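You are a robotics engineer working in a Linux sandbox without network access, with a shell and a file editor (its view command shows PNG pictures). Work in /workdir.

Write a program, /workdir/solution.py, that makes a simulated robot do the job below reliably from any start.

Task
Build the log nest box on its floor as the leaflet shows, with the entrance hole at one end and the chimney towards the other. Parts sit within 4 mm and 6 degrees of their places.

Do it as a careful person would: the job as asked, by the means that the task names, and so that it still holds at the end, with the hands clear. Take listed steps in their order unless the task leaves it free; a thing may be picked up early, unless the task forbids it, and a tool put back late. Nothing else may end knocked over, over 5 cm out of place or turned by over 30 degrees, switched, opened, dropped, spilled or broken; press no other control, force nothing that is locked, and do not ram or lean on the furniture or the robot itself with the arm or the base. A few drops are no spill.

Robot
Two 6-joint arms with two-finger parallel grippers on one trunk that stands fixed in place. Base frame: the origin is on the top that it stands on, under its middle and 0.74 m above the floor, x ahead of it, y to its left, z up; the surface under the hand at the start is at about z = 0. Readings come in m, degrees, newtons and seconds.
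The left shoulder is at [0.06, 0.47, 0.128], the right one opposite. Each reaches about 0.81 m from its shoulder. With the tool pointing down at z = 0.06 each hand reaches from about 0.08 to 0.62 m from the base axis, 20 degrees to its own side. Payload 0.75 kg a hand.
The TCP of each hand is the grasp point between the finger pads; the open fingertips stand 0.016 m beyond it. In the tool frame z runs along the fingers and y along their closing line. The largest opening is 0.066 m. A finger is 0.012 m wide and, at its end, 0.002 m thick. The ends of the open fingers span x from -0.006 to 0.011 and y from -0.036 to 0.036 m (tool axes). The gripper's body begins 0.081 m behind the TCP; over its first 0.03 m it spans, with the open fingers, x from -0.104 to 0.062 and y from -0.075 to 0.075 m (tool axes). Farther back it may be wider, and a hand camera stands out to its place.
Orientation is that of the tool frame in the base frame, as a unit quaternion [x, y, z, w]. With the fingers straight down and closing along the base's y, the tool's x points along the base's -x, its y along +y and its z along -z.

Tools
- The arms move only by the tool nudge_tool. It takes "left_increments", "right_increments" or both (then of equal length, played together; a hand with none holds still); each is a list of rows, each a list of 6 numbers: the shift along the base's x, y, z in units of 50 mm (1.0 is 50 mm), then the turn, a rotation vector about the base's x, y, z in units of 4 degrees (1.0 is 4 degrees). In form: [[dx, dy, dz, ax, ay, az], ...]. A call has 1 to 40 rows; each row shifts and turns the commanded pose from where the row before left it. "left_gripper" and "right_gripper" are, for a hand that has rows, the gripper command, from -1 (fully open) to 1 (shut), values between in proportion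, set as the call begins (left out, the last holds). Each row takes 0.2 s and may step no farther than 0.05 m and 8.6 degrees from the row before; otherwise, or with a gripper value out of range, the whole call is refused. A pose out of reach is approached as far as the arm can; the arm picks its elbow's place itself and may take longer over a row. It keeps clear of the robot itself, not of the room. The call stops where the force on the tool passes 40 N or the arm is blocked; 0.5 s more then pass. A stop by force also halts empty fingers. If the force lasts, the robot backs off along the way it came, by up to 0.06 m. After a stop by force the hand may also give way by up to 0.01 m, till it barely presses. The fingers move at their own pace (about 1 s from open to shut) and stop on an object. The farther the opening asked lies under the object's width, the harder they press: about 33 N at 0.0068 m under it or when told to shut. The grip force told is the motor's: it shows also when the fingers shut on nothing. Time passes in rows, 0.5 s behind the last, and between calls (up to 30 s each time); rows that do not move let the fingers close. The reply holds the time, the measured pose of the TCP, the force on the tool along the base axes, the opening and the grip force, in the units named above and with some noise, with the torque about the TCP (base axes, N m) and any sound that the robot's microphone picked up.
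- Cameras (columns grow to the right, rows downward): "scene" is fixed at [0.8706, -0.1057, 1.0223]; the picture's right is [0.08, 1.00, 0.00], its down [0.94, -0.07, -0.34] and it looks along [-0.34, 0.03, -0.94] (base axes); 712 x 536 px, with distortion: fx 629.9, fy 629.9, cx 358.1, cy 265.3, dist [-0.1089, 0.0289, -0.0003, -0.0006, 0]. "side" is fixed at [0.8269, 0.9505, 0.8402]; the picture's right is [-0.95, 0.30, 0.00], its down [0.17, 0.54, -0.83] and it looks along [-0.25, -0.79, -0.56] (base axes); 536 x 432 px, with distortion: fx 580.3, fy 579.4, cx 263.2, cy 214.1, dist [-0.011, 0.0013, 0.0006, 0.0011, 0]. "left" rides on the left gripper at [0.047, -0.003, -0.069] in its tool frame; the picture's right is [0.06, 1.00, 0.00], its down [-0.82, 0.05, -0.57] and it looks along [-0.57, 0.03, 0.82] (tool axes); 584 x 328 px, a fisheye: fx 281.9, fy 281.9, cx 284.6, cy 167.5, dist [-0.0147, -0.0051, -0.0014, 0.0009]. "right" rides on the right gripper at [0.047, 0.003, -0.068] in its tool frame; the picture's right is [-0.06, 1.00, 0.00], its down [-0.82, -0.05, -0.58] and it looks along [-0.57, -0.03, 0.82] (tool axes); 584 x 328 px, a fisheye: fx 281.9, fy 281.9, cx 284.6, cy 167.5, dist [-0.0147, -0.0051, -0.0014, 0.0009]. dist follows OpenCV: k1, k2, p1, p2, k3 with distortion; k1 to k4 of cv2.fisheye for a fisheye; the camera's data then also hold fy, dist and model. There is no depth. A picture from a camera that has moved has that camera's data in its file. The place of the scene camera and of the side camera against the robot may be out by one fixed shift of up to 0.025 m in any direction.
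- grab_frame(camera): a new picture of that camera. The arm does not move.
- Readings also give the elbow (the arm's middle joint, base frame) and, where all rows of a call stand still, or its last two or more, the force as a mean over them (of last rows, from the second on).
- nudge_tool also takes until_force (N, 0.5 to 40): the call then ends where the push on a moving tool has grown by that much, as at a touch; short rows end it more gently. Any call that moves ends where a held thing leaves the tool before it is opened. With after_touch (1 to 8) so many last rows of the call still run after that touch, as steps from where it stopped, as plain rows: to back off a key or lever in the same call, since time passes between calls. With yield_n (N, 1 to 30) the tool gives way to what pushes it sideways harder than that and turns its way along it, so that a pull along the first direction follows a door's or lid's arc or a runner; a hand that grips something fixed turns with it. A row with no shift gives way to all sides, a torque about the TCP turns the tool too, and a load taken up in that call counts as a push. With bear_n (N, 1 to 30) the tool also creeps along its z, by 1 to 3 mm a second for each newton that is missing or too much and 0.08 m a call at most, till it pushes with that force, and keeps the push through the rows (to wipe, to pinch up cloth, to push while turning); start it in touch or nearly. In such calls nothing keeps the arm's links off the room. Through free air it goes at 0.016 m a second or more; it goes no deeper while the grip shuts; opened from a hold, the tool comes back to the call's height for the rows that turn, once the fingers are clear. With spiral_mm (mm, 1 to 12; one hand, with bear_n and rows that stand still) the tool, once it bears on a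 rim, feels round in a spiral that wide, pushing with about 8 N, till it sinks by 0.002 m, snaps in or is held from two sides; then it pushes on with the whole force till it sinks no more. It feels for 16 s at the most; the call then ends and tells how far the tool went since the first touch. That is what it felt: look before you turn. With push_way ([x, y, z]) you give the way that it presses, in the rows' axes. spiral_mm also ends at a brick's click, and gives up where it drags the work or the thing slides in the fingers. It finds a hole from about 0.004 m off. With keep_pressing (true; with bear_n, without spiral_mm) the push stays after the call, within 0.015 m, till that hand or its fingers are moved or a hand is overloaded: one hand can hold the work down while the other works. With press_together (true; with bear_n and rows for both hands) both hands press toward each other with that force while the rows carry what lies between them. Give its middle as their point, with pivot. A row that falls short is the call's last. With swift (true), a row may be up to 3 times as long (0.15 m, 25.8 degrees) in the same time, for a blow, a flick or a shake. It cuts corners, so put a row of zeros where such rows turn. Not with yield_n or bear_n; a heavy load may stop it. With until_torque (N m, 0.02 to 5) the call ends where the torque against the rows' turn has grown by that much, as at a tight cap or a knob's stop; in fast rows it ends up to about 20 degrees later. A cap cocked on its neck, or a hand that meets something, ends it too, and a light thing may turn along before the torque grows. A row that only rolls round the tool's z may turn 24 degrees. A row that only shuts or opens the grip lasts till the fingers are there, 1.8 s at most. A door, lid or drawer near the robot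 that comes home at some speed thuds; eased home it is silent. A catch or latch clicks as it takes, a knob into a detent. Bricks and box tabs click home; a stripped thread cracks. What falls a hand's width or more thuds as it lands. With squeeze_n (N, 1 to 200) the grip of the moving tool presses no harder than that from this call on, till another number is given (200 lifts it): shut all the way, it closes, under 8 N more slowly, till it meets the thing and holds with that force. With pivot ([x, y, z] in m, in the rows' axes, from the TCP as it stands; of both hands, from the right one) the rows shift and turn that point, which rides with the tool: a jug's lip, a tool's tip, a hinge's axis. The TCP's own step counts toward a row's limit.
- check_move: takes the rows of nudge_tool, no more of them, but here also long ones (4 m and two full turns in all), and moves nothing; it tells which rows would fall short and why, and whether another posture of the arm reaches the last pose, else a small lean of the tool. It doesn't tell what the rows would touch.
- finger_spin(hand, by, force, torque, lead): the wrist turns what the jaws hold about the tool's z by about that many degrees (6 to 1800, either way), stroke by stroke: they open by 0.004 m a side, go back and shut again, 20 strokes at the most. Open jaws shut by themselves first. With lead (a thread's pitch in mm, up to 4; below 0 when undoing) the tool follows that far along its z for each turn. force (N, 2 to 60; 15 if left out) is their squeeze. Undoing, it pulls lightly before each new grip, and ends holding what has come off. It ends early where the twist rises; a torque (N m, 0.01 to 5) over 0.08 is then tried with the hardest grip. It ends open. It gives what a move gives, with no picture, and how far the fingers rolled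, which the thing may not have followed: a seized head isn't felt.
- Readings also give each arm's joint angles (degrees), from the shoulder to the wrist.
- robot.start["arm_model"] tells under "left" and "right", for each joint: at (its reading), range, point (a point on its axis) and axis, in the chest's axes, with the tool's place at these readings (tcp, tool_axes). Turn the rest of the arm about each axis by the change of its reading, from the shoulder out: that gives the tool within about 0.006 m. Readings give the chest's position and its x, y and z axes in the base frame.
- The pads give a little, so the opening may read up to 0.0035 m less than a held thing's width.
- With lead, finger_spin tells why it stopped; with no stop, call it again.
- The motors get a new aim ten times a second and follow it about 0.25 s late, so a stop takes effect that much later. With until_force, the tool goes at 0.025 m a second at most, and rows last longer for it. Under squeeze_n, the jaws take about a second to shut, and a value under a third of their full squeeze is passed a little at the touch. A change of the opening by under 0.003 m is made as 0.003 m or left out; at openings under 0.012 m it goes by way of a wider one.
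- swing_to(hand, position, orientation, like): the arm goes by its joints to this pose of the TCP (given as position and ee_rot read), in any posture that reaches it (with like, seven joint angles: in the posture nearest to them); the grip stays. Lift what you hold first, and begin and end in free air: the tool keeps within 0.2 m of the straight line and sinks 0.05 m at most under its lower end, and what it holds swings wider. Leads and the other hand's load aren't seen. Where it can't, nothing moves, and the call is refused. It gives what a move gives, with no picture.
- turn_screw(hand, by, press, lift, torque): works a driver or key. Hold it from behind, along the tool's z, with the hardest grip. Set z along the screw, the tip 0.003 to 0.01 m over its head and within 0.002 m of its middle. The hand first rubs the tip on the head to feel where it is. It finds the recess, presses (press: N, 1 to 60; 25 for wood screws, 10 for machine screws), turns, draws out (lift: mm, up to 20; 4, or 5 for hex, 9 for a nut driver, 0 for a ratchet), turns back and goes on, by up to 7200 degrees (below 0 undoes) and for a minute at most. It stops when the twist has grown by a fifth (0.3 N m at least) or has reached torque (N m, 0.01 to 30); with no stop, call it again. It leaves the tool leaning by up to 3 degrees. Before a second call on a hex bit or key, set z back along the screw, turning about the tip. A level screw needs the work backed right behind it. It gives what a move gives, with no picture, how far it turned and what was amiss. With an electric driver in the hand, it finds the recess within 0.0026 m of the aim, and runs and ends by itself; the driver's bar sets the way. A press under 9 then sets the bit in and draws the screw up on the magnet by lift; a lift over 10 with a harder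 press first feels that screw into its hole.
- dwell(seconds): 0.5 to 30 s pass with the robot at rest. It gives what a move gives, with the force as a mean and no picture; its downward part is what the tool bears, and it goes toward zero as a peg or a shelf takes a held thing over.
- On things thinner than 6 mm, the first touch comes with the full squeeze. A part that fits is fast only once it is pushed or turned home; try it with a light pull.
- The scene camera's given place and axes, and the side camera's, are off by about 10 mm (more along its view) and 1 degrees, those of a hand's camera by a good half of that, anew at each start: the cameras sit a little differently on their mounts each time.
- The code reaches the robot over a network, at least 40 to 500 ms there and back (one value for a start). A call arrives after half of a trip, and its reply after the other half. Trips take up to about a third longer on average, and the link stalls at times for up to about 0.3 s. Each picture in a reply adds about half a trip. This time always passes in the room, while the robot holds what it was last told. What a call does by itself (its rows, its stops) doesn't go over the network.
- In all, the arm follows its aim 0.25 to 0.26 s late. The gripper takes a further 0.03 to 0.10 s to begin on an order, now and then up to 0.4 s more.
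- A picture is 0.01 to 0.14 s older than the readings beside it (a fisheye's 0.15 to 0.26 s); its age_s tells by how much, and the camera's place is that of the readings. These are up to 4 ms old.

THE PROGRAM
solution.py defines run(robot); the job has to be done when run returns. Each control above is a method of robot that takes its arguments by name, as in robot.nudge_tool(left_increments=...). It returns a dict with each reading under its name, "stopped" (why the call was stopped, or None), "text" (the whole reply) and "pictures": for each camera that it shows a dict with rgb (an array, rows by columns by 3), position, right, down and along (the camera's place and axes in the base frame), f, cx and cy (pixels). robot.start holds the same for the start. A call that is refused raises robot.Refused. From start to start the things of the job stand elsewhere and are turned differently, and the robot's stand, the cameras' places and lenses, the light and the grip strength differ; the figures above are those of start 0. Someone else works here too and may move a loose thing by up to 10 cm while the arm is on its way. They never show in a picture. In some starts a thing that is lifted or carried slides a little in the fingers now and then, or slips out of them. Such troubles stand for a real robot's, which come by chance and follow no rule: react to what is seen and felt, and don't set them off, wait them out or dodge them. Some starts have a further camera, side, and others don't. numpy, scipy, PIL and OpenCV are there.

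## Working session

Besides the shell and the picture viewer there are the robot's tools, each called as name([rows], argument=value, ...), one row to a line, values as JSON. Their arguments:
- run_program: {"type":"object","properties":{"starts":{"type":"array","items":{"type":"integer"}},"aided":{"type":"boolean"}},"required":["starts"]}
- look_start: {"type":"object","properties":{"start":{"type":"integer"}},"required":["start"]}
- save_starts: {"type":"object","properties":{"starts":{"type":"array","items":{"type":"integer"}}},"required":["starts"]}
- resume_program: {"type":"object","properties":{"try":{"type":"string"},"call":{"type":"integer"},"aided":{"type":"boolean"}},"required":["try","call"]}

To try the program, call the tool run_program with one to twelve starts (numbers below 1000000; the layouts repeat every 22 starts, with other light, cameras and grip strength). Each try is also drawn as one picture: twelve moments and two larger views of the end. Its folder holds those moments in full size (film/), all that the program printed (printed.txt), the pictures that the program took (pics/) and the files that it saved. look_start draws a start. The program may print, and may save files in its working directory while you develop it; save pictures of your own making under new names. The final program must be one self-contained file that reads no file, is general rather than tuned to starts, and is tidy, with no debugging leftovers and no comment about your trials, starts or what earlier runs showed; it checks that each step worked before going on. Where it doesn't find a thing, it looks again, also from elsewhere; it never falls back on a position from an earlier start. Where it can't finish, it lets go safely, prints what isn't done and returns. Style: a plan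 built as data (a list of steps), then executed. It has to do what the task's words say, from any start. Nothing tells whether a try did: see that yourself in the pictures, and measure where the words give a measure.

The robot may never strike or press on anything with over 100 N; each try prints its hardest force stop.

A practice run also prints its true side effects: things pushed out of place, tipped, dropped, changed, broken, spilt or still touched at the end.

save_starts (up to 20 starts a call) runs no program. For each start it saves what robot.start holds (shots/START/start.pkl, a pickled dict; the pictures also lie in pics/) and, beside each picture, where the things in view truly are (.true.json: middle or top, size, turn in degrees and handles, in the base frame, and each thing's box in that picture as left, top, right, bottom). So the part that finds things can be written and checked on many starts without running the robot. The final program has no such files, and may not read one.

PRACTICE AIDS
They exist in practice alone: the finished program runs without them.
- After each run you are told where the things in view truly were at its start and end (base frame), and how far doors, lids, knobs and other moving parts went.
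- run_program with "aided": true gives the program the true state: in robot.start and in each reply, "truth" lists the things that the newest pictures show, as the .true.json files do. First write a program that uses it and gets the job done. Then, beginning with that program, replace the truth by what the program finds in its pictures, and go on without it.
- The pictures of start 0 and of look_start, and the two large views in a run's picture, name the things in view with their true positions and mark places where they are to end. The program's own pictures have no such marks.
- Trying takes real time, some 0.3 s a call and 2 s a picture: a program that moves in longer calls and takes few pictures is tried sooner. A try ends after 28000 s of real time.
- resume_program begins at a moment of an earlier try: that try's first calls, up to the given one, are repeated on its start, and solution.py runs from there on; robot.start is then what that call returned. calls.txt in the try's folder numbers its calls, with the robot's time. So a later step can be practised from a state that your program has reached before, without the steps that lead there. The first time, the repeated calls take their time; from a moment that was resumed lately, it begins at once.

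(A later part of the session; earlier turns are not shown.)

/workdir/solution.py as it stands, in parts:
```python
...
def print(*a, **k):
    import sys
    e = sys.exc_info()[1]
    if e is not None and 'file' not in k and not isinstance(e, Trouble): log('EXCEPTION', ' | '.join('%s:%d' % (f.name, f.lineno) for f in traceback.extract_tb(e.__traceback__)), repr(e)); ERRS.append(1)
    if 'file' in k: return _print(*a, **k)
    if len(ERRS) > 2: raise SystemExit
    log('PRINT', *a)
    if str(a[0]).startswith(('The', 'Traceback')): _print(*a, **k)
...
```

```bash
cd /workdir; cat src/f_bench.py
```

```text
# ---------------------------------------------------------------- the bench: what lies where, and free ways through it

STOCK = {"board": 1, "floor": 1, "roof": 1, "log": 12, "leaflet": 1,
         "plain gable": 1, "entrance gable": 1, "ridge pole": 1, "chimney": 1}
OTHER_GABLE = {"plain gable": "entrance gable", "entrance gable": "plain gable"}
TABLE = Thing("table", np.eye(4))
STEEP, SHALLOW = (45, 60, 75), (15, 30, 45)
SURE = spread((1, 1, 0.3), (0.15, 0.15, 0.5))
SEATED, JUST_LET_GO, ROUGHLY = spread((0.45, 0.45, 0.2), (0.15, 0.15, 0.3)), spread(2, 2), spread(3, 3)


class Bench:
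    def __init__(self, robot):
        self.robot = robot
        self.arms = left, right = Arm(robot, "left"), Arm(robot, "right")
        left.other, right.other = right, left
        self.things, self.built, self.missing = [], {}, dict(STOCK)
        self.covered, self.suspects, self.failures = set(), set(), []
        self.cameras = [camera for camera in ("scene", "side") if camera in robot.start["pictures"]]
        self.evidence, self.hunted = {"gable": 0, "roof": 0}, False
        self.balance, self.fixed, self.overview, self.close_up = {}, {}, None, None

    def the(self, kind):
        return next((thing for thing in self.things if thing.kind == kind), None)

    def holder(self, thing):
        return next((arm for arm in self.arms if arm.load is thing), None)

    def besides(self, *these):
        return [thing for thing in self.things if thing not in these]

    def lying(self, *but):
        return [thing for thing in self.besides(*but) if not self.holder(thing)]

    def loose(self):
        return [thing for thing in self.lying(*self.built) if thing.kind not in FIXTURES]

    def nearest_first(self, point):
        return sorted(self.arms, key=lambda arm: np.linalg.norm(arm.shoulder - point))

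    # -- pictures

    def grab(self, camera):
        return self.robot.grab_frame(camera=camera)["pictures"][camera]

    def fixed_view(self, camera):
        picture = self.grab(camera)
        if camera not in self.balance:
            self.balance[camera] = white_balance(picture["rgb"])
        view = View(picture, self.balance[camera])
        view.screens = [part for arm in self.arms for part in arm.body() + [Thing("base", pose(arm.shoulder))]]
        if camera in self.fixed:
            view.T = self.fixed[camera]
        elif self.things:
            tie = Tie(view, view.T, spread(25, 1.2))
            search([view], self.things, view, tie.doubt, 20000)
            fit([view], self.things, [tie], (6, 4, 3, 2, 2))
            self.fixed[camera] = view.T
        return view

    def box_view(self):
        """The box from above, which shows best how its parts stand over one another."""
        view = self.fixed_view("scene")
        view.subjects, view.weight = [*self.built, *(arm.load for arm in self.arms if arm.load)], 2.5
        return view

    def hand_view(self, arm, picture, q):
        arm.note(camera_pose(picture) @ inverse(arm.read_mount), q)
        view = View(picture, self.balance[arm.side])
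        view.T = arm.tool() @ arm.mount
        view.riding, view.screens = gripper(inverse(arm.mount), arm.width)[:2], arm.other.body()
        return view

    def look(self, *arms):
        """Takes a picture with each of these hands and fits all poses to them. Tells how each thing is borne out."""
        views, floor = {arm: self.hand_view(arm, self.grab(arm.side), arm.q) for arm in arms}, self.the("floor")
        at_the_box = self.built and any(np.linalg.norm((arm.tool() - floor.T)[:2, 3]) < 0.12 for arm in arms)
        support = self.adjust(views, self.box_view() if at_the_box else None)
        if any(support[thing].doubtful and support[thing].expected > 30 for thing in self.loose() + [floor]):
            self.glance()
        return support

    def tie(self, thing, views=(), slack=0):
        """A held thing is tied to its hand's camera, a built one to the part below, and any other to where it lay."""
        arm, base = self.holder(thing), self.built.get(thing)
        if arm in views:
            tool = arm.tool()
            A = carried(thing.T[:3, 3] - apply(tool, PINCH))
            doubt = A @ spread((2, 0.4, 2), (2, 3, 0.8), tool[:3, :3]) @ A.T
            return Tie(thing, inverse(arm.mount) @ arm.grip, doubt * (1 + 8 * slack), views[arm])
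        if base:
            return Tie(thing, inverse(base.T) @ thing.T, thing.doubt + slack * spread(4, 3), base)
        return Tie(thing, thing.T, (spread(3, 2) if arm else thing.doubt) + slack * spread((8, 8, 0), (0, 0, 5)))

    def adjust(self, views, from_above=None):
        pictures, before = list(views.values()), {thing: thing.T for thing in self.things}
        ties = {thing: self.tie(thing, views) for thing in self.things}
        for upset in False, True:
            for thing, T in before.items():
                thing.T = T
            for arm, view in views.items():
                view.T = arm.tool() @ arm.mount
                ties[view] = Tie(view, view.T, arm.camera_doubt())
                if upset or np.trace(ties[view].doubt[3:, 3:]) > (1.5 * DEG) ** 2:
                    search([view], self.lying(), view, ties[view].doubt, 20000)
                    if arm.load:
                        arm.load.T = view.T @ ties[arm.load].offset
            support = fit(pictures, self.things, list(ties.values()), (9, 5, 3, 2, 2))
            if all(support[view].expected < 60 or support[view].share > 0.4 for view in pictures) or upset:
                break
            for arm in views:
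                arm.forget(0, 4)
        if from_above and not any(support[thing].poor for thing in from_above.subjects if thing not in self.covered):
            ties[from_above] = Tie(from_above, from_above.T, spread(3, 0.2))
            fit(pictures + [from_above], self.things, list(ties.values()), (4, 3, 2, 2))
        for thing in self.things:
            if (support[thing].poor if thing in self.built else support[thing].doubtful) and thing not in self.covered:
                support[thing] = self.recapture(pictures, self.tie(thing, views, 1), 4000) or support[thing]
        self.take_in(views, support, before)
        return support

    def recapture(self, pictures, tie, count):
        """Searches as far as its tie allows for a thing with all that is built on it. Gives its support if found."""
        group = [tie.item]
        for thing, base in self.built.items():
            group += [thing] * (base in group)
        before, ties = [thing.T for thing in group], [tie] + [self.tie(thing) for thing in group[1:]]
        search(pictures, self.things, tie.item, tie.doubt, count, group[1:])
        support = fit(pictures, self.things, ties, (6, 4, 2, 2), group)[tie.item]
        pinned_down = support.found >= 20 and np.trace(support.doubt[:3, :3]) < (3 * MM) ** 2
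        if support.good and support.share > 0.55 and pinned_down:
            return support
        for thing, T in zip(group, before):
            thing.T = T
        return None

    def take_in(self, views, support, before):
        """Keeps what a fit has borne out, and undoes the rest."""
        for arm, view in views.items():
            if not support[view].poor:
                arm.learn(view.T, support[view].doubt)
            if arm.load and support[arm.load].good:
                arm.grip = arm.mount @ inverse(view.T) @ arm.load.T
        box_seen = any(support[thing].good for thing in self.built)
        for thing in self.things:
            arm, seated = self.holder(thing), self.built.get(thing)
            if arm:
                thing.T = arm.tool() @ arm.grip
            elif support[thing].good and seated:
                thing.doubt = SEATED
                self.suspects.discard(thing)
            elif support[thing].good:
                self.settle(thing, support[thing].doubt)
            elif not (box_seen and thing in self.built):
                thing.T = before[thing]
            if seated and support[thing].poor and support[thing].expected > 40:
                self.suspects.add(thing)
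            if support[thing].good and not (arm and thing.kind == "roof"):
                self.tell_apart(thing, list(views.values()))
        self.close_up = next(iter(views.values()))

    def tell_apart(self, thing, views):
        """Gathers evidence on which gable has the entrance, or at which end of the roof its peg stands."""
        matter = thing.kind.split()[-1]
        if self.evidence.get(matter, np.inf) < 2.5:
            rival = (replace(thing, T=thing.T @ turn("z", 180)) if matter == "roof"
                     else replace(thing, kind=OTHER_GABLE[thing.kind]))
            evidence = self.evidence[matter] + preference(views, self.besides(thing), thing, rival)
            if matter == "roof":
                evidence += sum(peg_shows(view, thing) - peg_shows(view, rival) for view in views)
            self.evidence[matter] = abs(evidence)
            if evidence < 0:
                thing.T = rival.T
            if evidence < 0 and matter == "gable":
                self.missing.update({kind: self.missing[other] for kind, other in OTHER_GABLE.items()})
                for gable in self.things:
                    gable.kind = OTHER_GABLE.get(gable.kind, gable.kind)

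    def settle(self, thing, doubt):
        """Takes a thing that lies level to rest exactly so."""
        resting = Thing(thing.kind, levelled(thing.T))
        level = lay(resting, self.the("board"))
        metres, degrees = distance(resting.T, thing.T)
        if level and metres < 2 * MM and degrees < 2.5:
            thing.T, thing.doubt = resting.T, SURE + doubt * np.outer(*[(1, 1, 0, 0, 0, 1)] * 2)
        else:
            thing.doubt = spread(1, 0.7) + doubt

    # -- finding what is missing

    def unbuild(self, thing):
        below = self.built.pop(thing, None)
        self.built = {other: below if base is thing else base for other, base in self.built.items()}

    def lose(self, thing):
        self.things.remove(thing)
        self.unbuild(thing)
        self.missing[thing.kind] += 1
        self.hunted = False

    def place_anew(self, thing, found):
        thing.T, thing.doubt = found.T, found.doubt
        if thing.kind == "roof":
            self.evidence["roof"] = 0

    def seek(self, view, kinds=STOCK, any_way_up=True):
        for kind in filter(self.missing.get, kinds):
            for found in find(view, self.things, kind, self.missing[kind], self.the("board"), any_way_up):
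                self.things.append(found)
                self.place_anew(found, found)
                self.missing[kind] -= 1

    def glance(self, camera="scene"):
        """Checks with a fixed camera that the things still lie where they did, and looks for those that don't."""
        view = self.overview = self.fixed_view(camera)
        before = {thing: thing.T for thing in self.things}
        ties = [Tie(view, view.T, spread(3, 0.2))] + [Tie(thing, thing.T, spread(1.5, 1)) for thing in self.things]
        support = fit([view], self.things, ties, (3, 2))
        self.fixed[camera] = view.T
        for thing, T in before.items():
            thing.T = T
        floor, shoved = self.the("floor"), spread((45, 45, 0.01), (0.01, 0.01, 12))
        if support[floor].poor and self.recapture([view], Tie(floor, floor.T, shoved), 30000):
            floor.doubt = spread((10, 10, 0.3), (0.15, 0.15, 5))
        suspects = [thing for thing in self.loose() if support[thing].doubtful]
        while suspects:
            known, thing = self.besides(*suspects), suspects.pop()
            thing.doubt = thing.doubt + ROUGHLY
            for found in find(view, known, thing.kind, 1, self.the("board"), least=0.45):
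                self.place_anew(thing, found)
        self.seek(view)

    def peer(self, point, far=0.24):
        """Looks at a point from above with the nearest free hand that can."""
        for arm in self.nearest_first(point):
            postures = [] if arm.load else list(self.viewpoints(arm, point, (far, far + 0.08), STEEP, 50 * MM))
            if postures:
                steepest = min(postures, key=lambda q: arm.strain(q) + 2 * (arm.tool(q) @ arm.mount)[2, 2])
                self.travel(arm, steepest, FULL_WIDTH)
                return self.look(arm)
        return None

    def examine(self, thing):
        """Settles from the latest pictures how a thing lies, be it flat or aslant. Tells whether it is there at all."""
        views, known = [self.overview, self.close_up], self.besides(thing)
        flat = [replace(thing, T=levelled(thing.T) @ roll) for roll in ROLLS.get(thing.kind, [UPRIGHT])]
        tried = [(refine(views[1:], known, variant, self.the("board")), variant) for variant in flat]
        if max(share for share, _ in tried) < 0.8:
            tried += fallen(views, known, thing.kind, self.the("board"), thing.middle, 0.1)
        for found in likeliest(views[1:], known, tried):
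            thing.T = min((found.T @ twin for twin in HALF_TURNS), key=lambda T: distance(T, thing.T)[1])
            self.settle(thing, spread(1, 1))
            return True
        return False

    def inspect(self):
        """Takes a close look at each top part that seems to have left the box, and at each roughly placed thing."""
        hidden = self.covered if self.the("roof") else self.suspects
        for thing in [thing for thing in self.built if thing in self.suspects - hidden]:
            if all(self.peer(thing.middle, far) and thing in self.suspects for far in (0.2, 0.3)):
                self.lose(thing)
        self.suspects.clear()
        for thing in self.loose() + [self.the("floor")]:
            if thing.doubt[0, 0] > 0.7 * ROUGHLY[0, 0]:
                if self.peer(thing.middle) and thing.kind != "floor" and not self.examine(thing):
                    self.lose(thing)
                thing.doubt = np.minimum(thing.doubt, 0.6 * ROUGHLY)

    def hunt(self):
        """Looks for what is missing with the fixed cameras, and then with the hands' from all over the table."""
        for arm in self.arms:
            self.park(arm)
        for camera in self.cameras:
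            if any(self.missing.values()):
                self.glance(camera)
                self.inspect()
        for x, y in itertools.product((0, 0.2, -0.2), (0, 0.3, -0.3, 0.55, -0.55)):
            if any(self.missing.values()) and self.peer(apply(self.the("board").T, np.array([x, y, 0])), 0.3):
                self.seek(self.close_up)
                self.inspect()
        self.hunted = True

    def first_sight(self, camera):
        """Finds the things with a fixed camera, whose height and tilt are fitted to their known sizes."""
        view = self.overview = self.fixed_view(camera)
        self.seek(view, ("board", "floor", "roof", "log"), False)
        if self.things:
            ties = [Tie(view, view.T, spread(20, 1.2))] + [Tie(thing, thing.T, thing.doubt) for thing in self.things]
            fit([view], self.things, ties, (6, 4, 3, 2, 2))
        self.fixed[camera] = view.T
        self.seek(view, ("leaflet", "log", "ridge pole", "chimney"), False)
        self.seek(view)
        for thing in self.things:
            thing.doubt = np.minimum(thing.doubt, ROUGHLY)

    def calibrate(self, arm):
        """Looks over the arm's side of the board from several postures, to learn where camera and tool truly are."""
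        board, floor = self.the("board"), self.the("floor")
        ends = [apply(board.T, np.array([0, y, BOARD_TOP])) for y in (-0.33, 0.33)]
        end = min(ends, key=lambda point: np.linalg.norm(point - arm.shoulder))
        shots, postures = [], []
        for share, opening in (0.35, 66), (0, 40), (0.4, 24), (0.8, 66), (1, 44):
            free = self.viewpoints(arm, floor.middle + share * (end - floor.middle), (0.3, 0.38), STEEP, 70 * MM)
            if postures:
                free = sorted(free, key=lambda q: arm.strain(q) - np.minimum(np.abs(q - postures), 0.8).sum(1).min())
            else:
                free = sorted(free, key=lambda q: arm.strain(q) + 3 * (arm.tool(q) @ arm.mount)[2, 2])
            for q in free[:1]:
                self.travel(arm, q, opening * MM)
                shots.append((self.grab(arm.side), arm.width))
                postures.append(arm.q)
        balances = [white_balance(picture["rgb"]) for picture, _ in shots]
        self.balance[arm.side] = np.median(balances, axis=0)
        mounts = [inverse(arm.frames(q)[-1]) @ camera_pose(picture) for (picture, _), q in zip(shots, postures)]
        arm.read_mount = moved(mounts[0], np.mean([gap(mount, mounts[0]) for mount in mounts], axis=0))
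        views = [(View(picture, self.balance[arm.side]), width) for picture, width in shots]
        arm.mount = find_mount(views, arm.read_mount)
        for (picture, arm.width), q in zip(shots, postures):
            self.adjust({arm: self.hand_view(arm, picture, q)})

    # -- free postures and ways

    def room(self, arm, q, opening=None, most=40 * MM):
        """The room that arm and load have in that posture: from the things, and from the other arm, which gets more."""
        body, load = arm.body(q, opening), arm.cargo(q)
        from_things = min(clearance(body[:3] + load, self.lying() + [TABLE], most),
                          3 * clearance(body[3:], self.lying(), most / 3))
        from_arm = clearance(body + load, arm.other.body() + arm.other.cargo(), most + 10 * MM)
        return np.array([from_things, max(from_arm - 10 * MM, from_arm / 2)])

    def headroom(self, T, opening):
        """How far the fingers stay above the board and the table, up to a few millimetres."""
        return clearance(gripper(T, opening)[:2], [self.the("board"), TABLE], 3 * MM)

    def viewpoints(self, arm, point, distances, elevations, room):
        """Free postures in which the hand's camera sees a point beside the fingertips."""
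        away = point - arm.shoulder
        bearing = np.arctan2(away[1], away[0]) / DEG
        for azimuth, elevation, far, flip in itertools.product((-70, -35, 0, 35, 70), elevations, distances, (0, 180)):
            sight = tool_pose(*point, bearing + azimuth, 90 - elevation) @ shift(z=-far) @ turn("z", flip)
            q = arm.joints_for(sight @ turn("y", 18) @ pose(-arm.mount[:3, 3]))
            if arm.strain(q) < 1.5 and self.room(arm, q, FULL_WIDTH, room).min() > room - MM:
                yield q

    def way(self, arm, goal, opening):
        """Postures that lead to the goal: up by the shoulder, across and down, if need be after backing out."""
        opening, usual = max(opening or 0, arm.width), np.array([6, 9]) * MM

        def clear(a, b, need):
            count = 2 + int(np.abs(b - a) @ (0.6, 0.6, 0.4, 0.2, 0.2, 0.12) / (20 * MM))
            return all((self.room(arm, q, opening, np.max(need) + MM) >= need).all() for q in np.linspace(a, b, count))

        def exits(q):
            room, back = self.room(arm, q, opening, 12 * MM), arm.joints_for(arm.tool(q) @ shift(z=-80 * MM))
            need = np.where(room > 0, usual * room / (12 * MM), -1)
            return [(q, need)] + ([(back, usual)] if arm.strain(back) < np.inf and clear(q, back, need) else [])

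        if self.room(arm, goal, opening).min() <= 0:
            return None
        for margin, *ends in itertools.product((20 * MM, 12 * MM), exits(arm.q), exits(goal)):
            for level in 0, 0.08, 0.11, 0.14, 0.18, 0.22, 0.27, 0.33, 0.40, 0.47:
                tops = [arm.lifted(q, level) for q, _ in ends]
                if clear(*tops, margin) and all(clear(q, top, need) for (q, need), top in zip(ends, tops)):
                    way = [arm.q, ends[0][0], *tops, ends[1][0], goal]
                    return [q for last, q in zip(way, way[1:]) if q is not last]
        return None

    def travel(self, arm, goal, opening=None, make_room=True):
        make_room = make_room and not arm.other.load
        way = None if make_room and self.apart(arm, goal) < 35 * MM else self.way(arm, goal, opening)
        if way is None and make_room:
            self.park(arm.other, False)
            way = self.way(arm, goal, opening)
        if way is None and not np.array_equal(goal, self.parked(arm)):
            self.park(arm, False)
            way = self.way(arm, goal, opening)
        if way is None:
            raise Trouble(f"the {arm.side} arm finds no free way")
        arm.move(*way, opening=opening)

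    @staticmethod
    def apart(arm, q):
        """How near the arm and its load come to the other arm and its load in that posture, or a little below it."""
        others = arm.other.body() + arm.other.cargo()
        postures = q, arm.raised(q, -50 * MM)
        return min(clearance(arm.body(posture) + arm.cargo(posture), others) for posture in postures)

    @staticmethod
    def parked(arm):
        outward = np.sign(arm.shoulder[1]) * 40
        return arm.inverse_kinematics(shift(*arm.shoulder[:2]) @ turn("z", outward) @ tool_pose(0.31, 0, 0.28, lean=10))

    def park(self, arm, make_room=True):
        if np.abs(arm.q - self.parked(arm)).max() > 3 * DEG:
            self.travel(arm, self.parked(arm), make_room=make_room)

    def survey(self):
        for arm in self.arms:
            arm.move(arm.raised(arm.q, 80 * MM), self.parked(arm), opening=FULL_WIDTH)
        for camera in self.cameras:
            if not (self.the("board") and self.the("floor")):
                self.first_sight(camera)
        if not (self.the("board") and self.the("floor")):
            raise Trouble("the board with the floor on it is not to be seen")
        for arm in self.arms:
            self.calibrate(arm)
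            self.park(arm)
```

```bash
cd /workdir; cat dev/mk.sh; cp solution.py dev/solution_debug_023.py; sh dev/mk.sh final 2>&1 || bash dev/mk.sh final; wc -l solution.py; awk 'length>120' solution.py | wc -l; python3 -m pyflakes solution.py 2>&1 | head; python3 -c "import solution; print(solution.run)"; grep -n "open(\|pickle\|imwrite\|truth\|import " solution.py; grep -n "#" solution.py
```

```text
#!/bin/bash
# mk.sh [final | extra.py]
cd /workdir
if [ "$1" = final ]; then cat src/*.py > solution.py; else cat src/*.py > solution.py; echo >> solution.py; cat dev/tools.py $1 dev/debug.py >> solution.py; fi
python3 -m py_compile solution.py && wc -l solution.py
2285 solution.py
2285 solution.py
0
python3.13: No module named pyflakes
<function run at 0x7fd8ae5371a0>
1:import collections
2:import copy
3:import itertools
4:from dataclasses import dataclass, replace
6:import cv2
7:import numpy as np
8:from scipy.linalg import block_diag, eigh
9:from scipy.spatial import ConvexHull
10:from scipy.spatial.transform import Rotation
1716:    def place_is_open(self):
2142:        if routers[0].place_is_open():
2153:                hinders = other is not thing and router.place_is_open() and router.any_grasp()
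16:# ---------------------------------------------------------------- rigid poses (4 x 4 matrices)
97:# ---------------------------------------------------------------- what the things look like (mm)
101:# For each colour: log(R/G) and log(B/G), their spreads, how the second goes with the first, and the range of G.
256:# The turns that leave a part looking the same.
298:# ---------------------------------------------------------------- pictures, and fitting poses to them
582:# ---------------------------------------------------------------- finding things in a picture
589:# The ways in which each kind of thing can lie.
853:# ---------------------------------------------------------------- an arm: where it truly is, and how to move it
863:# How much each way of missing a pose matters.
868:# For each joint: how far it sags for each unit of weight on it, how far friction holds it back without and for each
869:# unit of weight, how all that drifts with the posture, and how it scatters from move to move.
874:# What separates the true pose from the readings: the joints' zeros, their give under the arm's weight,
875:# the places of the base and of the tool, and a rest that holds only near the present posture.
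908:        # Each joint sags from its aim and stops short of it by its play. The aim itself is known only by reckoning.
1016:    # -- learning from the hand's camera
1056:    # -- moving
1157:# ---------------------------------------------------------------- the bench: what lies where, and free ways through it
1197:    # -- pictures
1345:    # -- finding what is missing
1477:    # -- free postures and ways
1566:# ---------------------------------------------------------------- choosing grasps and routes
1821:# ---------------------------------------------------------------- the plan, as the leaflet shows it
1847:# Where a part meets the parts below.
1850:# How high over its seat a part waits, and at what height it is sure to have engaged (mm).
1854:# A part that lands on a rim is rubbed round through these shifts.
1858:# A part that keeps catching at one end is aimed, try by try, so many mm towards that end and degrees about the other.
1887:# ---------------------------------------------------------------- carrying it out
1946:    # -- handling one part
2136:    # -- one step of the plan
2203:    # -- the whole job
```

```bash
cd /workdir; cat src/h_job.py
```

```text
# ---------------------------------------------------------------- the plan, as the leaflet shows it

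@dataclass(eq=False)
class Step:
    """One part, its pose on the floor (x along the sills, towards the chimney) and the stage that it rests on."""
    stage: int
    kind: str
    place: np.ndarray
    on: int


SILL, COURSE, WALL = 18 * MM, 12 * MM, 56 * MM
EAVES = SILL + 6 * COURSE
ACROSS = turn("z", 90)

FOUNDATION = Step(1, "floor", np.eye(4), 0)
PLAN = [
    *(Step(1 + n, "log", shift(z=SILL + n * COURSE) @ turn("z", 90 * (n % 2)) @ shift(y=side * WALL), n)
      for n in range(1, 7) for side in (1, -1)),
    Step(8, "entrance gable", shift(-WALL, 0, EAVES) @ ACROSS, 7),
    Step(8, "plain gable", shift(WALL, 0, EAVES) @ ACROSS, 7),
    Step(9, "ridge pole", shift(z=EAVES + 67.5 * MM), 8),
    Step(10, "roof", shift(z=EAVES + 15.3 * MM), 8),
    Step(11, "chimney", shift(40.2 * MM, 0, EAVES + 126.6 * MM), 10),
]

# Where a part meets the parts below.
JOINTS = np.array([(-WALL, 0, 0), (WALL, 0, 0)])

# How high over its seat a part waits, and at what height it is sure to have engaged (mm).
DESCENTS = {"log": (13, 0), "plain gable": (14, 0), "entrance gable": (14, 0),
            "ridge pole": (22, 9), "roof": (22, 0), "chimney": (24, 11)}

# A part that lands on a rim is rubbed round through these shifts.
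RUB = [shift()] + [shift(*turn("z", degrees)[:2, 0] * radius * MM)
                   for radius, step in ((1.7, 60), (3.1, 36)) for degrees in range(0, 360, step)]

# A part that keeps catching at one end is aimed, try by try, so many mm towards that end and degrees about the other.
DODGES = (1.6, 0), (1.6, 0.7), (1.6, -0.7), (3, 0), (-1.6, 0), (0, 0)

MOST_SETBACKS = 12


def misfit(thing, seat):
    """How far a part is off its seat at each of its two joints: along, across and upwards."""
    joints = JOINTS * (0.2 if thing.kind == "chimney" else 1)
    return (apply(inverse(seat) @ nearest_twin(thing, seat), joints) - joints) * (1, 1, np.sign(seat[2, 2]))


def high_end(thing, seat):
    """The end at which a part is caught, 1 or -1 along its seat, or 0 if it lies about level."""
    rise, = np.diff(misfit(thing, seat)[:, 2])
    return np.sign(rise) * (abs(rise) > 7 * MM)


def underside(thing, T):
    return T[:3, 3] + (0, 0, thing.shape.low[2])


def squared(grip, grasp):
    """A thing's pose in the tool's frame once the pads have turned it parallel to themselves and centred it."""
    spot, normal = apply(grip @ grasp.squared, PINCH), (grip @ grasp.squared)[:3, 1]
    turned = moved(pose(spot), [0, 0, 0, *np.cross(normal, (0, 1, 0))]) @ pose(-spot) @ grip
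    return shift(y=-spot[1]) @ turned


# ---------------------------------------------------------------- carrying it out

class Builder:
    def __init__(self, robot):
        self.bench = Bench(robot)
        self.done, self.tries = {}, collections.Counter()
        self.snags, self.fumbled = collections.defaultdict(list), None

    def prepare(self):
        """Finds everything, and settles which way round the box goes: the chimney towards the arm that fetches it."""
        bench = self.bench
        bench.survey()
        floor = bench.the("floor")
        shoulder = bench.nearest_first((bench.the("chimney") or floor).middle)[0].shoulder
        floor.T = max(twins("floor", floor.T), key=lambda T: T[:3, 0] @ (shoulder - floor.middle))
        bench.built[floor] = None
        self.done[FOUNDATION] = floor

    def seat(self, step):
        """Where a part belongs on those below as they truly lie, drawn a little towards its place on the floor."""
        floor, pull, joints = self.bench.the("floor"), 0.4 * MM, []
        bearers = [old for old in self.done if old.stage == step.on]
        for joint in apply(step.place, JOINTS):
            below = min(bearers, key=lambda old: np.linalg.norm(old.place[:3, 3] - joint))
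            actual = apply(nearest_twin(self.done[below], floor.T @ below.place) @ inverse(below.place), joint)
            joints.append(actual + np.clip(apply(floor.T, joint) - actual, -pull, pull))
        T = floor.T @ step.place
        skew = np.cross(T[:3, 0], unit(joints[1] - joints[0]))
        return moved(pose(np.mean(joints, axis=0), T[:3, :3]), [0, 0, 0, *skew])

    def places(self, step):
        return twins(step.kind, self.seat(step))

    def aim(self, step, thing):
        """The seat as the part is turned, or a pose a little beside it once the part has caught at one end."""
        place, snags = min(self.places(step), key=lambda T: distance(T, thing.T)[1]), self.snags[step]
        if not snags:
            return place
        end, (along, degrees) = np.sign(place[:3, 0] @ snags[-1]), DODGES[(len(snags) - 1) % len(DODGES)]
        return place @ shift(-end * WALL) @ turn("z", degrees) @ shift(end * (WALL + along * MM))

    def sits(self, step, thing):
        """Whether the right part is down in its seat."""
        seat = self.seat(step)
        off = misfit(thing, seat)
        return (thing.kind == step.kind and np.linalg.norm(off[:, :2].mean(0)) < (3 + 0.2 * self.tries[step]) * MM
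                and np.abs(off[:, 2]).max() < 3.5 * MM and distance(nearest_twin(thing, seat), seat)[1] < 5)

    def offset(self, step, thing):
        """How far a part stands beside its place on the floor, in that place's axes, and the place."""
        place = min(twins(step.kind, self.bench.the("floor").T @ step.place), key=lambda T: distance(T, thing.T)[1])
        return misfit(thing, place)[:, :2].mean(0), place

    def level(self, step, thing):
        """Takes a seated part to lie level at the height of its place."""
        floor = self.bench.the("floor")
        on_floor = levelled(inverse(floor.T) @ nearest_twin(thing, floor.T @ step.place))
        thing.T = floor.T @ shift(z=step.place[2, 3] - on_floor[2, 3]) @ on_floor

    # -- handling one part

    def watch(self, arm, q, subjects):
        """Sends the other hand to where it best sees the load in that posture, the subjects below it and the floor."""
        bench, watcher, floor = self.bench, arm.other, self.bench.the("floor")
        load, = arm.cargo(q)
        things = bench.lying() + [load]
        working = [part for height in (0, 70 * MM) for part in arm.body(arm.raised(q, height))] + [load]
        view = copy.copy(bench.close_up)
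        view.riding, view.screens = gripper(inverse(watcher.mount), FULL_WIDTH)[:2], arm.body(q)
        prior = np.linalg.inv(spread(3, 2))

        def blur(posture):
            if clearance(watcher.body(posture, FULL_WIDTH), working, 50 * MM) < 49 * MM:
                return np.inf
            view.T = watcher.tool(posture) @ watcher.mount
            line = view.outline(things, 8, list(dict.fromkeys([load, floor, *subjects])))
            J = np.hstack([line.pull, np.cross(line.point - load.T[:3, 3], line.pull)])
            parts = (J[np.isin(line.owner, list(map(things.index, group)))] for group in ([load], subjects, [floor]))
            doubt = sum(share * np.linalg.inv(part.T @ part + prior) for share, part in zip((1, 1, 0.5), parts))
            return np.sqrt(np.diag(doubt) @ SEATING ** -2) + 0.1 * watcher.strain(posture)

        options = [posture for point in (load.middle, (load.middle + floor.middle) / 2)
                   for posture in bench.viewpoints(watcher, point, (0.17, 0.23, 0.3, 0.38), SHALLOW, 30 * MM)]
        best = min(options, key=blur, default=None)
        if best is None or blur(best) == np.inf:
            bench.park(watcher)
            return []
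        if blur(watcher.q) > 1.15 * blur(best):
            if bench.apart(watcher, best) < 35 * MM:
                bench.travel(arm, arm.raised(q, 60 * MM))
            bench.travel(watcher, best, FULL_WIDTH)
        return [watcher]

    def take(self, arm, thing, grasp, opening):
        """Grips a thing, be it lying or held by the other hand."""
        bench, giver = self.bench, self.bench.holder(thing)
        eyes = [arm] + [giver] * bool(giver)
        bench.failures.append((thing, arm, grasp))
        bench.travel(arm, arm.raised(arm.posture(thing.T @ grasp.T), 55 * MM), opening)
        if abs(arm.width - opening) > 4 * MM:
            arm.set_opening(opening)
        start = thing.T
        for _ in range(5):
            support = bench.look(*eyes)[thing]
            unseen = support.poor if giver else support.doubtful
            if unseen and thing.T is start and thing in bench.loose():
                bench.lose(thing)
            if unseen or np.greater(distance(thing.T, start), (15 * MM, 20)).any():
                raise Trouble(f"the {thing.kind} is not where it was")
            T = thing.T @ grasp.T
            if not giver and Router(bench, thing).squeeze(arm, thing.T, grasp.T, opening) == np.inf:
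                raise Trouble(f"the way to the {thing.kind} is no longer free")
            if arm.poise(T, apply(T, PINCH), TAKING, 26 * MM) < 5 * MM:
                break
        for _ in range(3):
            if abs(arm.tool()[2, 3] - T[2, 3]) > 1.5 * MM:
                arm.descend(T, apply(T, PINCH), TAKING, 0.3)
        if arm.tool()[2, 3] - T[2, 3] > 4 * MM:
            raise Trouble(f"the fingers met something on their way to the {thing.kind}")
        arm.set_opening(0)
        if not -5 * MM < arm.width - grasp.thickness < 7 * MM:
            arm.set_opening(opening)
            raise Trouble(f"the fingers missed the {thing.kind}")
        if giver:
            giver.set_opening(min(giver.thickness + 20 * MM, FULL_WIDTH))
            giver.load = None
        arm.load, arm.grip, arm.thickness = thing, inverse(arm.tool()) @ thing.T, grasp.thickness
        if arm.width < grasp.thickness:
            arm.grip = squared(arm.grip, grasp)
        bench.unbuild(thing)
        bench.failures.pop()
        self.fumbled = None
        if giver:
            giver.move(giver.withdrawn(55 * MM), pace=0.5)
            bench.park(giver, False)
        else:
            arm.move(arm.raised(arm.q, 50 * MM), pace=0.5)
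        self.check_load(arm)

    def check_load(self, arm, *watchers):
        if arm.has_lost_load() or self.bench.look(arm, *watchers)[arm.load].poor:
            raise Trouble(f"the {arm.load.kind} is no longer held as it was")

    def let_go(self, arm):
        """Opens the hand and lifts it clear."""
        arm.load.doubt = JUST_LET_GO
        arm.load = None
        arm.set_opening(min(arm.thickness + 10 * MM, FULL_WIDTH))
        arm.move(arm.withdrawn(55 * MM), pace=0.5)

    def lower(self, arm, T, tolerance=SEATING, bearing=False):
        """Lowers the load until its underside bears lightly at that pose."""
        arm.descend(shift(z=-1.5 * MM) @ T @ inverse(arm.grip), underside(arm.load, T), tolerance, 0.15, bearing)

    def rub(self, arm, T):
        """Rubs the load round on a rim, or only presses one that is caught at one end. Tells whether it sinks."""
        rim = arm.load.T[2, 3]
        for aside in RUB[:1] if high_end(arm.load, T) else RUB:
            self.lower(arm, aside @ T, RUBBING, True)
            if arm.load.T[2, 3] < rim - 2.7 * MM or arm.has_lost_load():
                return True
        return False

    def bring_down(self, arm, place, engaged, watchers):
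        """Lowers the load to where it engages, and from there into its seat. Tells whether it is seen to be down."""
        def is_down(T, tolerance):
            self.check_load(arm, *watchers)
            return misfit(arm.load, T)[:, 2].max() < tolerance * MM

        goal = shift(z=engaged) @ place
        self.lower(arm, goal)
        if not (is_down(goal, 3.5) or self.rub(arm, goal) and is_down(goal, 3.5)):
            return False
        if engaged:
            self.lower(arm, shift(*(arm.load.T - place)[:2, 3]) @ place, bearing=True)
        return not engaged or is_down(place, 6.5)

    def centre(self, arm, step, watchers):
        """Pushes a seated load, within the play of the joints below it, towards its place on the floor."""
        for attempt in range(3):
            off, place = self.offset(step, arm.load)
            if np.linalg.norm(off) < (2 if step.kind == "chimney" else 1.2) * MM:
                break
            beyond = np.clip(-0.5 * attempt * off, -2 * MM, 2 * MM)
            self.lower(arm, place @ shift(*beyond, MM * np.sign(place[2, 2])), RUBBING, True)
            self.check_load(arm, *watchers)

    def set_in(self, arm, step, place):
        """Sets the arm's load in its seat, and lets go once it is seen to be down."""
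        bench, thing = self.bench, arm.load
        hover, engaged = np.array(DESCENTS[thing.kind]) * MM
        q = arm.posture(place @ inverse(arm.grip))
        below = [part for old, part in self.done.items() if old.stage >= step.on - 1 or step.kind == "roof"]
        watchers = self.watch(arm, arm.raised(q, hover), below)
        bench.travel(arm, arm.raised(q, hover + 25 * MM), make_room=not watchers)
        for _ in range(4):
            for _ in range(5):
                self.check_load(arm, *watchers)
                place = self.aim(step, thing)
                if arm.poise(place @ inverse(arm.grip), underside(thing, place), SEATING, hover) < 3 * MM:
                    break
            if thing.kind != step.kind:
                raise Trouble("this is the other gable")
            if self.bring_down(arm, place, engaged, watchers):
                self.centre(arm, step, watchers)
                bench.built[thing] = next(part for old, part in self.done.items() if old.stage == step.on)
                self.done[step] = thing
                self.let_go(arm)
                bench.look(arm, *watchers)
                astray = np.linalg.norm(self.offset(step, thing)[0]) > 2.6 * MM
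                if astray and self.tries[step] < 3 and step.kind != "chimney":
                    del self.done[step]
                return
            if high_end(thing, place):
                self.snags[step].append(high_end(thing, place) * place[:3, 0])
            arm.move(arm.raised(arm.q, hover), pace=0.3)
        raise Trouble(f"the {thing.kind} does not go down into its place")

    def put_down(self, arm, away_from=None, places=()):
        """Lays the arm's load on a free spot of the board."""
        bench = self.bench
        at = Router(bench, arm.load, places).spot(arm, away_from)
        if at is None:
            raise Trouble(f"there is no room to put the {arm.load.kind} down")
        bench.travel(arm, arm.raised(arm.posture(at @ inverse(arm.grip)), 55 * MM))
        bench.look(arm)
        if distance(arm.load.T, at)[1] > 12:
            dangling = replace(arm.load)
            lay(dangling, bench.the("board"))
            at = dangling.T
        at = shift(z=max(0, 1.5 * MM - bench.headroom(at @ inverse(arm.grip), arm.thickness))) @ at
        arm.poise(at @ inverse(arm.grip), at[:3, 3], TAKING, 12 * MM)
        self.lower(arm, at)
        self.let_go(arm)
        bench.look(arm)

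    def pick(self, router, choice):
        arm, grasp = choice
        self.take(arm, router.thing, grasp, router.opening(arm, grasp)[1])
        return arm

    def clear_away(self, thing):
        router = Router(self.bench, thing)
        choice = router.any_grasp()
        if choice is None:
            raise Trouble(f"the {thing.kind} is in the way and cannot be taken")
        origin = thing.middle
        self.put_down(self.pick(router, choice), origin)

    # -- one step of the plan

    def fetch(self, step, parts):
        """Takes up one of the parts, or else clears away a thing that hinders. Tells which arm holds the part."""
        bench, places = self.bench, self.places(step)
        routers = [Router(bench, thing, places) for thing in parts]
        if routers[0].place_is_open():
            for routes in (Router.direct, Router.relay), (Router.any_grasp,):
                for router, route in itertools.product(routers, routes):
                    choice = route(router)
                    if choice:
                        return self.pick(router, choice)
        for thing in parts:
            ends = [Thing(thing.kind, T) for T in (thing.T, places[0])]
            near = sorted(bench.loose(), key=lambda other: min(clearance([other], [end], 0.2) for end in ends))
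            for other in near[:6]:
                router = Router(bench, thing, places, other)
                hinders = other is not thing and router.place_is_open() and router.any_grasp()
                if hinders and Router(bench, other).any_grasp():
                    return self.clear_away(other)
        raise Trouble(f"no {step.kind} can be brought to its place")

    def deliver(self, step, arm):
        """Gets a held part into its seat: at once, by way of the other hand, or else puts it down to take it anew."""
        bench = self.bench
        for _ in range(3):
            router, taker = Router(bench, arm.load, self.places(step)), arm.other
            cost, place = router.ends(arm, inverse(arm.grip), arm.thickness)
            grasp = None if cost < 6 else router.taker(arm, inverse(arm.grip), arm.thickness, min(cost, 12))[1]
            at = grasp and router.meeting(arm, grasp)
            if at is None:
                break
            bench.park(taker)
            bench.travel(arm, arm.posture(at @ inverse(arm.grip)))
            self.check_load(arm)
            self.take(taker, arm.load, grasp, grasp.thickness + 24 * MM)
            arm = taker
        if cost < 12:
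            self.set_in(arm, step, place)
        else:
            self.put_down(arm, places=self.places(step))

    def strays(self):
        """The things on the box that have no business there, uppermost first."""
        bench, floor = self.bench, self.bench.the("floor")
        over_floor = [thing for thing in bench.loose()
                      if (np.abs(apply(inverse(floor.T) @ thing.T, thing.shape.skin)[:, :2]).max(1) < 88 * MM).any()]
        struck_off = [thing for thing in bench.built if thing not in self.done.values()]
        return sorted(over_floor, key=lambda thing: -thing.middle[2]) + struck_off[::-1]

    def carry_out(self, step):
        """Makes one move towards the step. Parts nearest to the box go first, while its walls are low."""
        bench, strays = self.bench, self.strays()
        arm = next((arm for arm in bench.arms if arm.load), None)
        if arm and (strays or arm.load.kind != step.kind):
            return self.put_down(arm)
        if len(strays) > 1 or strays and strays[0].kind != step.kind:
            return self.clear_away(strays[0])
        if not arm:
            parts = strays or [thing for thing in bench.loose() if thing.kind == step.kind]
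            if not parts:
                return bench.hunt()
            box = bench.the("floor").middle
            arm = self.fetch(step, sorted(parts, key=lambda thing: np.linalg.norm(thing.middle - box)))
        if arm:
            self.deliver(step, arm)

    # -- the whole job

    def review(self):
        """Looks over the bench, and strikes off each top part that is not in its seat. Tells which steps are left."""
        bench, top = self.bench, max(step.stage for step in self.done)
        bench.covered = {thing for step, thing in self.done.items() if FOUNDATION.stage < step.stage < top}
        bench.glance()
        bench.inspect()
        if any(bench.missing.values()) and not bench.hunted:
            bench.hunt()
        for step, thing in list(self.done.items())[1:]:
            if thing in bench.built and (step.stage < top or self.sits(step, thing)):
                self.level(step, thing)
            else:
                del self.done[step]
        if max(step.stage for step in self.done) < top:
            return self.review()
        return [step for step in PLAN if step not in self.done]

    def recover(self):
        """After a mishap: notes what was dropped, gets the hands clear, and puts down an ill-held or stubborn load."""
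        bench = self.bench
        for arm in sorted(bench.arms, key=lambda arm: arm.load is not None):
            if arm.has_lost_load():
                bench.lose(arm.load)
                arm.load = None
            if not arm.load and arm.width < 32 * MM:
                arm.set_opening(max(arm.width + 10 * MM, 25 * MM))
            if bench.room(arm, arm.q).min() < 20 * MM:
                arm.move(arm.raised(arm.q, 50 * MM) if arm.load else arm.withdrawn(55 * MM), pace=0.4)
        for arm in bench.arms:
            if not arm.load:
                bench.park(arm, False)
        for arm in bench.arms:
            if arm.load and (bench.look(arm)[arm.load].poor or arm.load is self.fumbled):
                self.put_down(arm)
            self.fumbled = arm.load or self.fumbled

    def build(self):
        """Works through the plan until it is done or one step has failed too often. Tells which steps are left."""
        left, troubled = list(PLAN), False
        while left and self.tries[left[0]] < MOST_SETBACKS:
            step = None
            try:
                if troubled:
                    self.recover()
                if not self.done:
                    self.prepare()
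                left, troubled = self.review(), False
                for step in left[:1]:
                    self.tries[step] += 1
                    self.carry_out(step)
            except Exception as trouble:
                print(f"Stage {left[0].stage}: {trouble}.")
                self.tries[left[0]] += step is None
                troubled = True
        return left

    def finish(self):
        """Lays down whatever is still held, and takes both hands clear of the work."""
        for attempt in range(3):
            try:
                if attempt:
                    self.recover()
                for arm in self.bench.arms:
                    if arm.load:
                        self.put_down(arm)
                for arm in self.bench.arms:
                    self.bench.park(arm)
                return
            except Exception as trouble:
                print(f"While clearing up: {trouble}.")


def run(robot):
    builder = Builder(robot)
    left = builder.build()
    builder.finish()
    for step in left:
        print(f"Not done: the {step.kind} of stage {step.stage}.")
    if not left:
        worst = max(np.linalg.norm(builder.offset(step, thing)[0]) for step, thing in builder.done.items())
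        print(f"The nest box is built. No part is seen more than {worst / MM:.1f} mm beside its place.")
```

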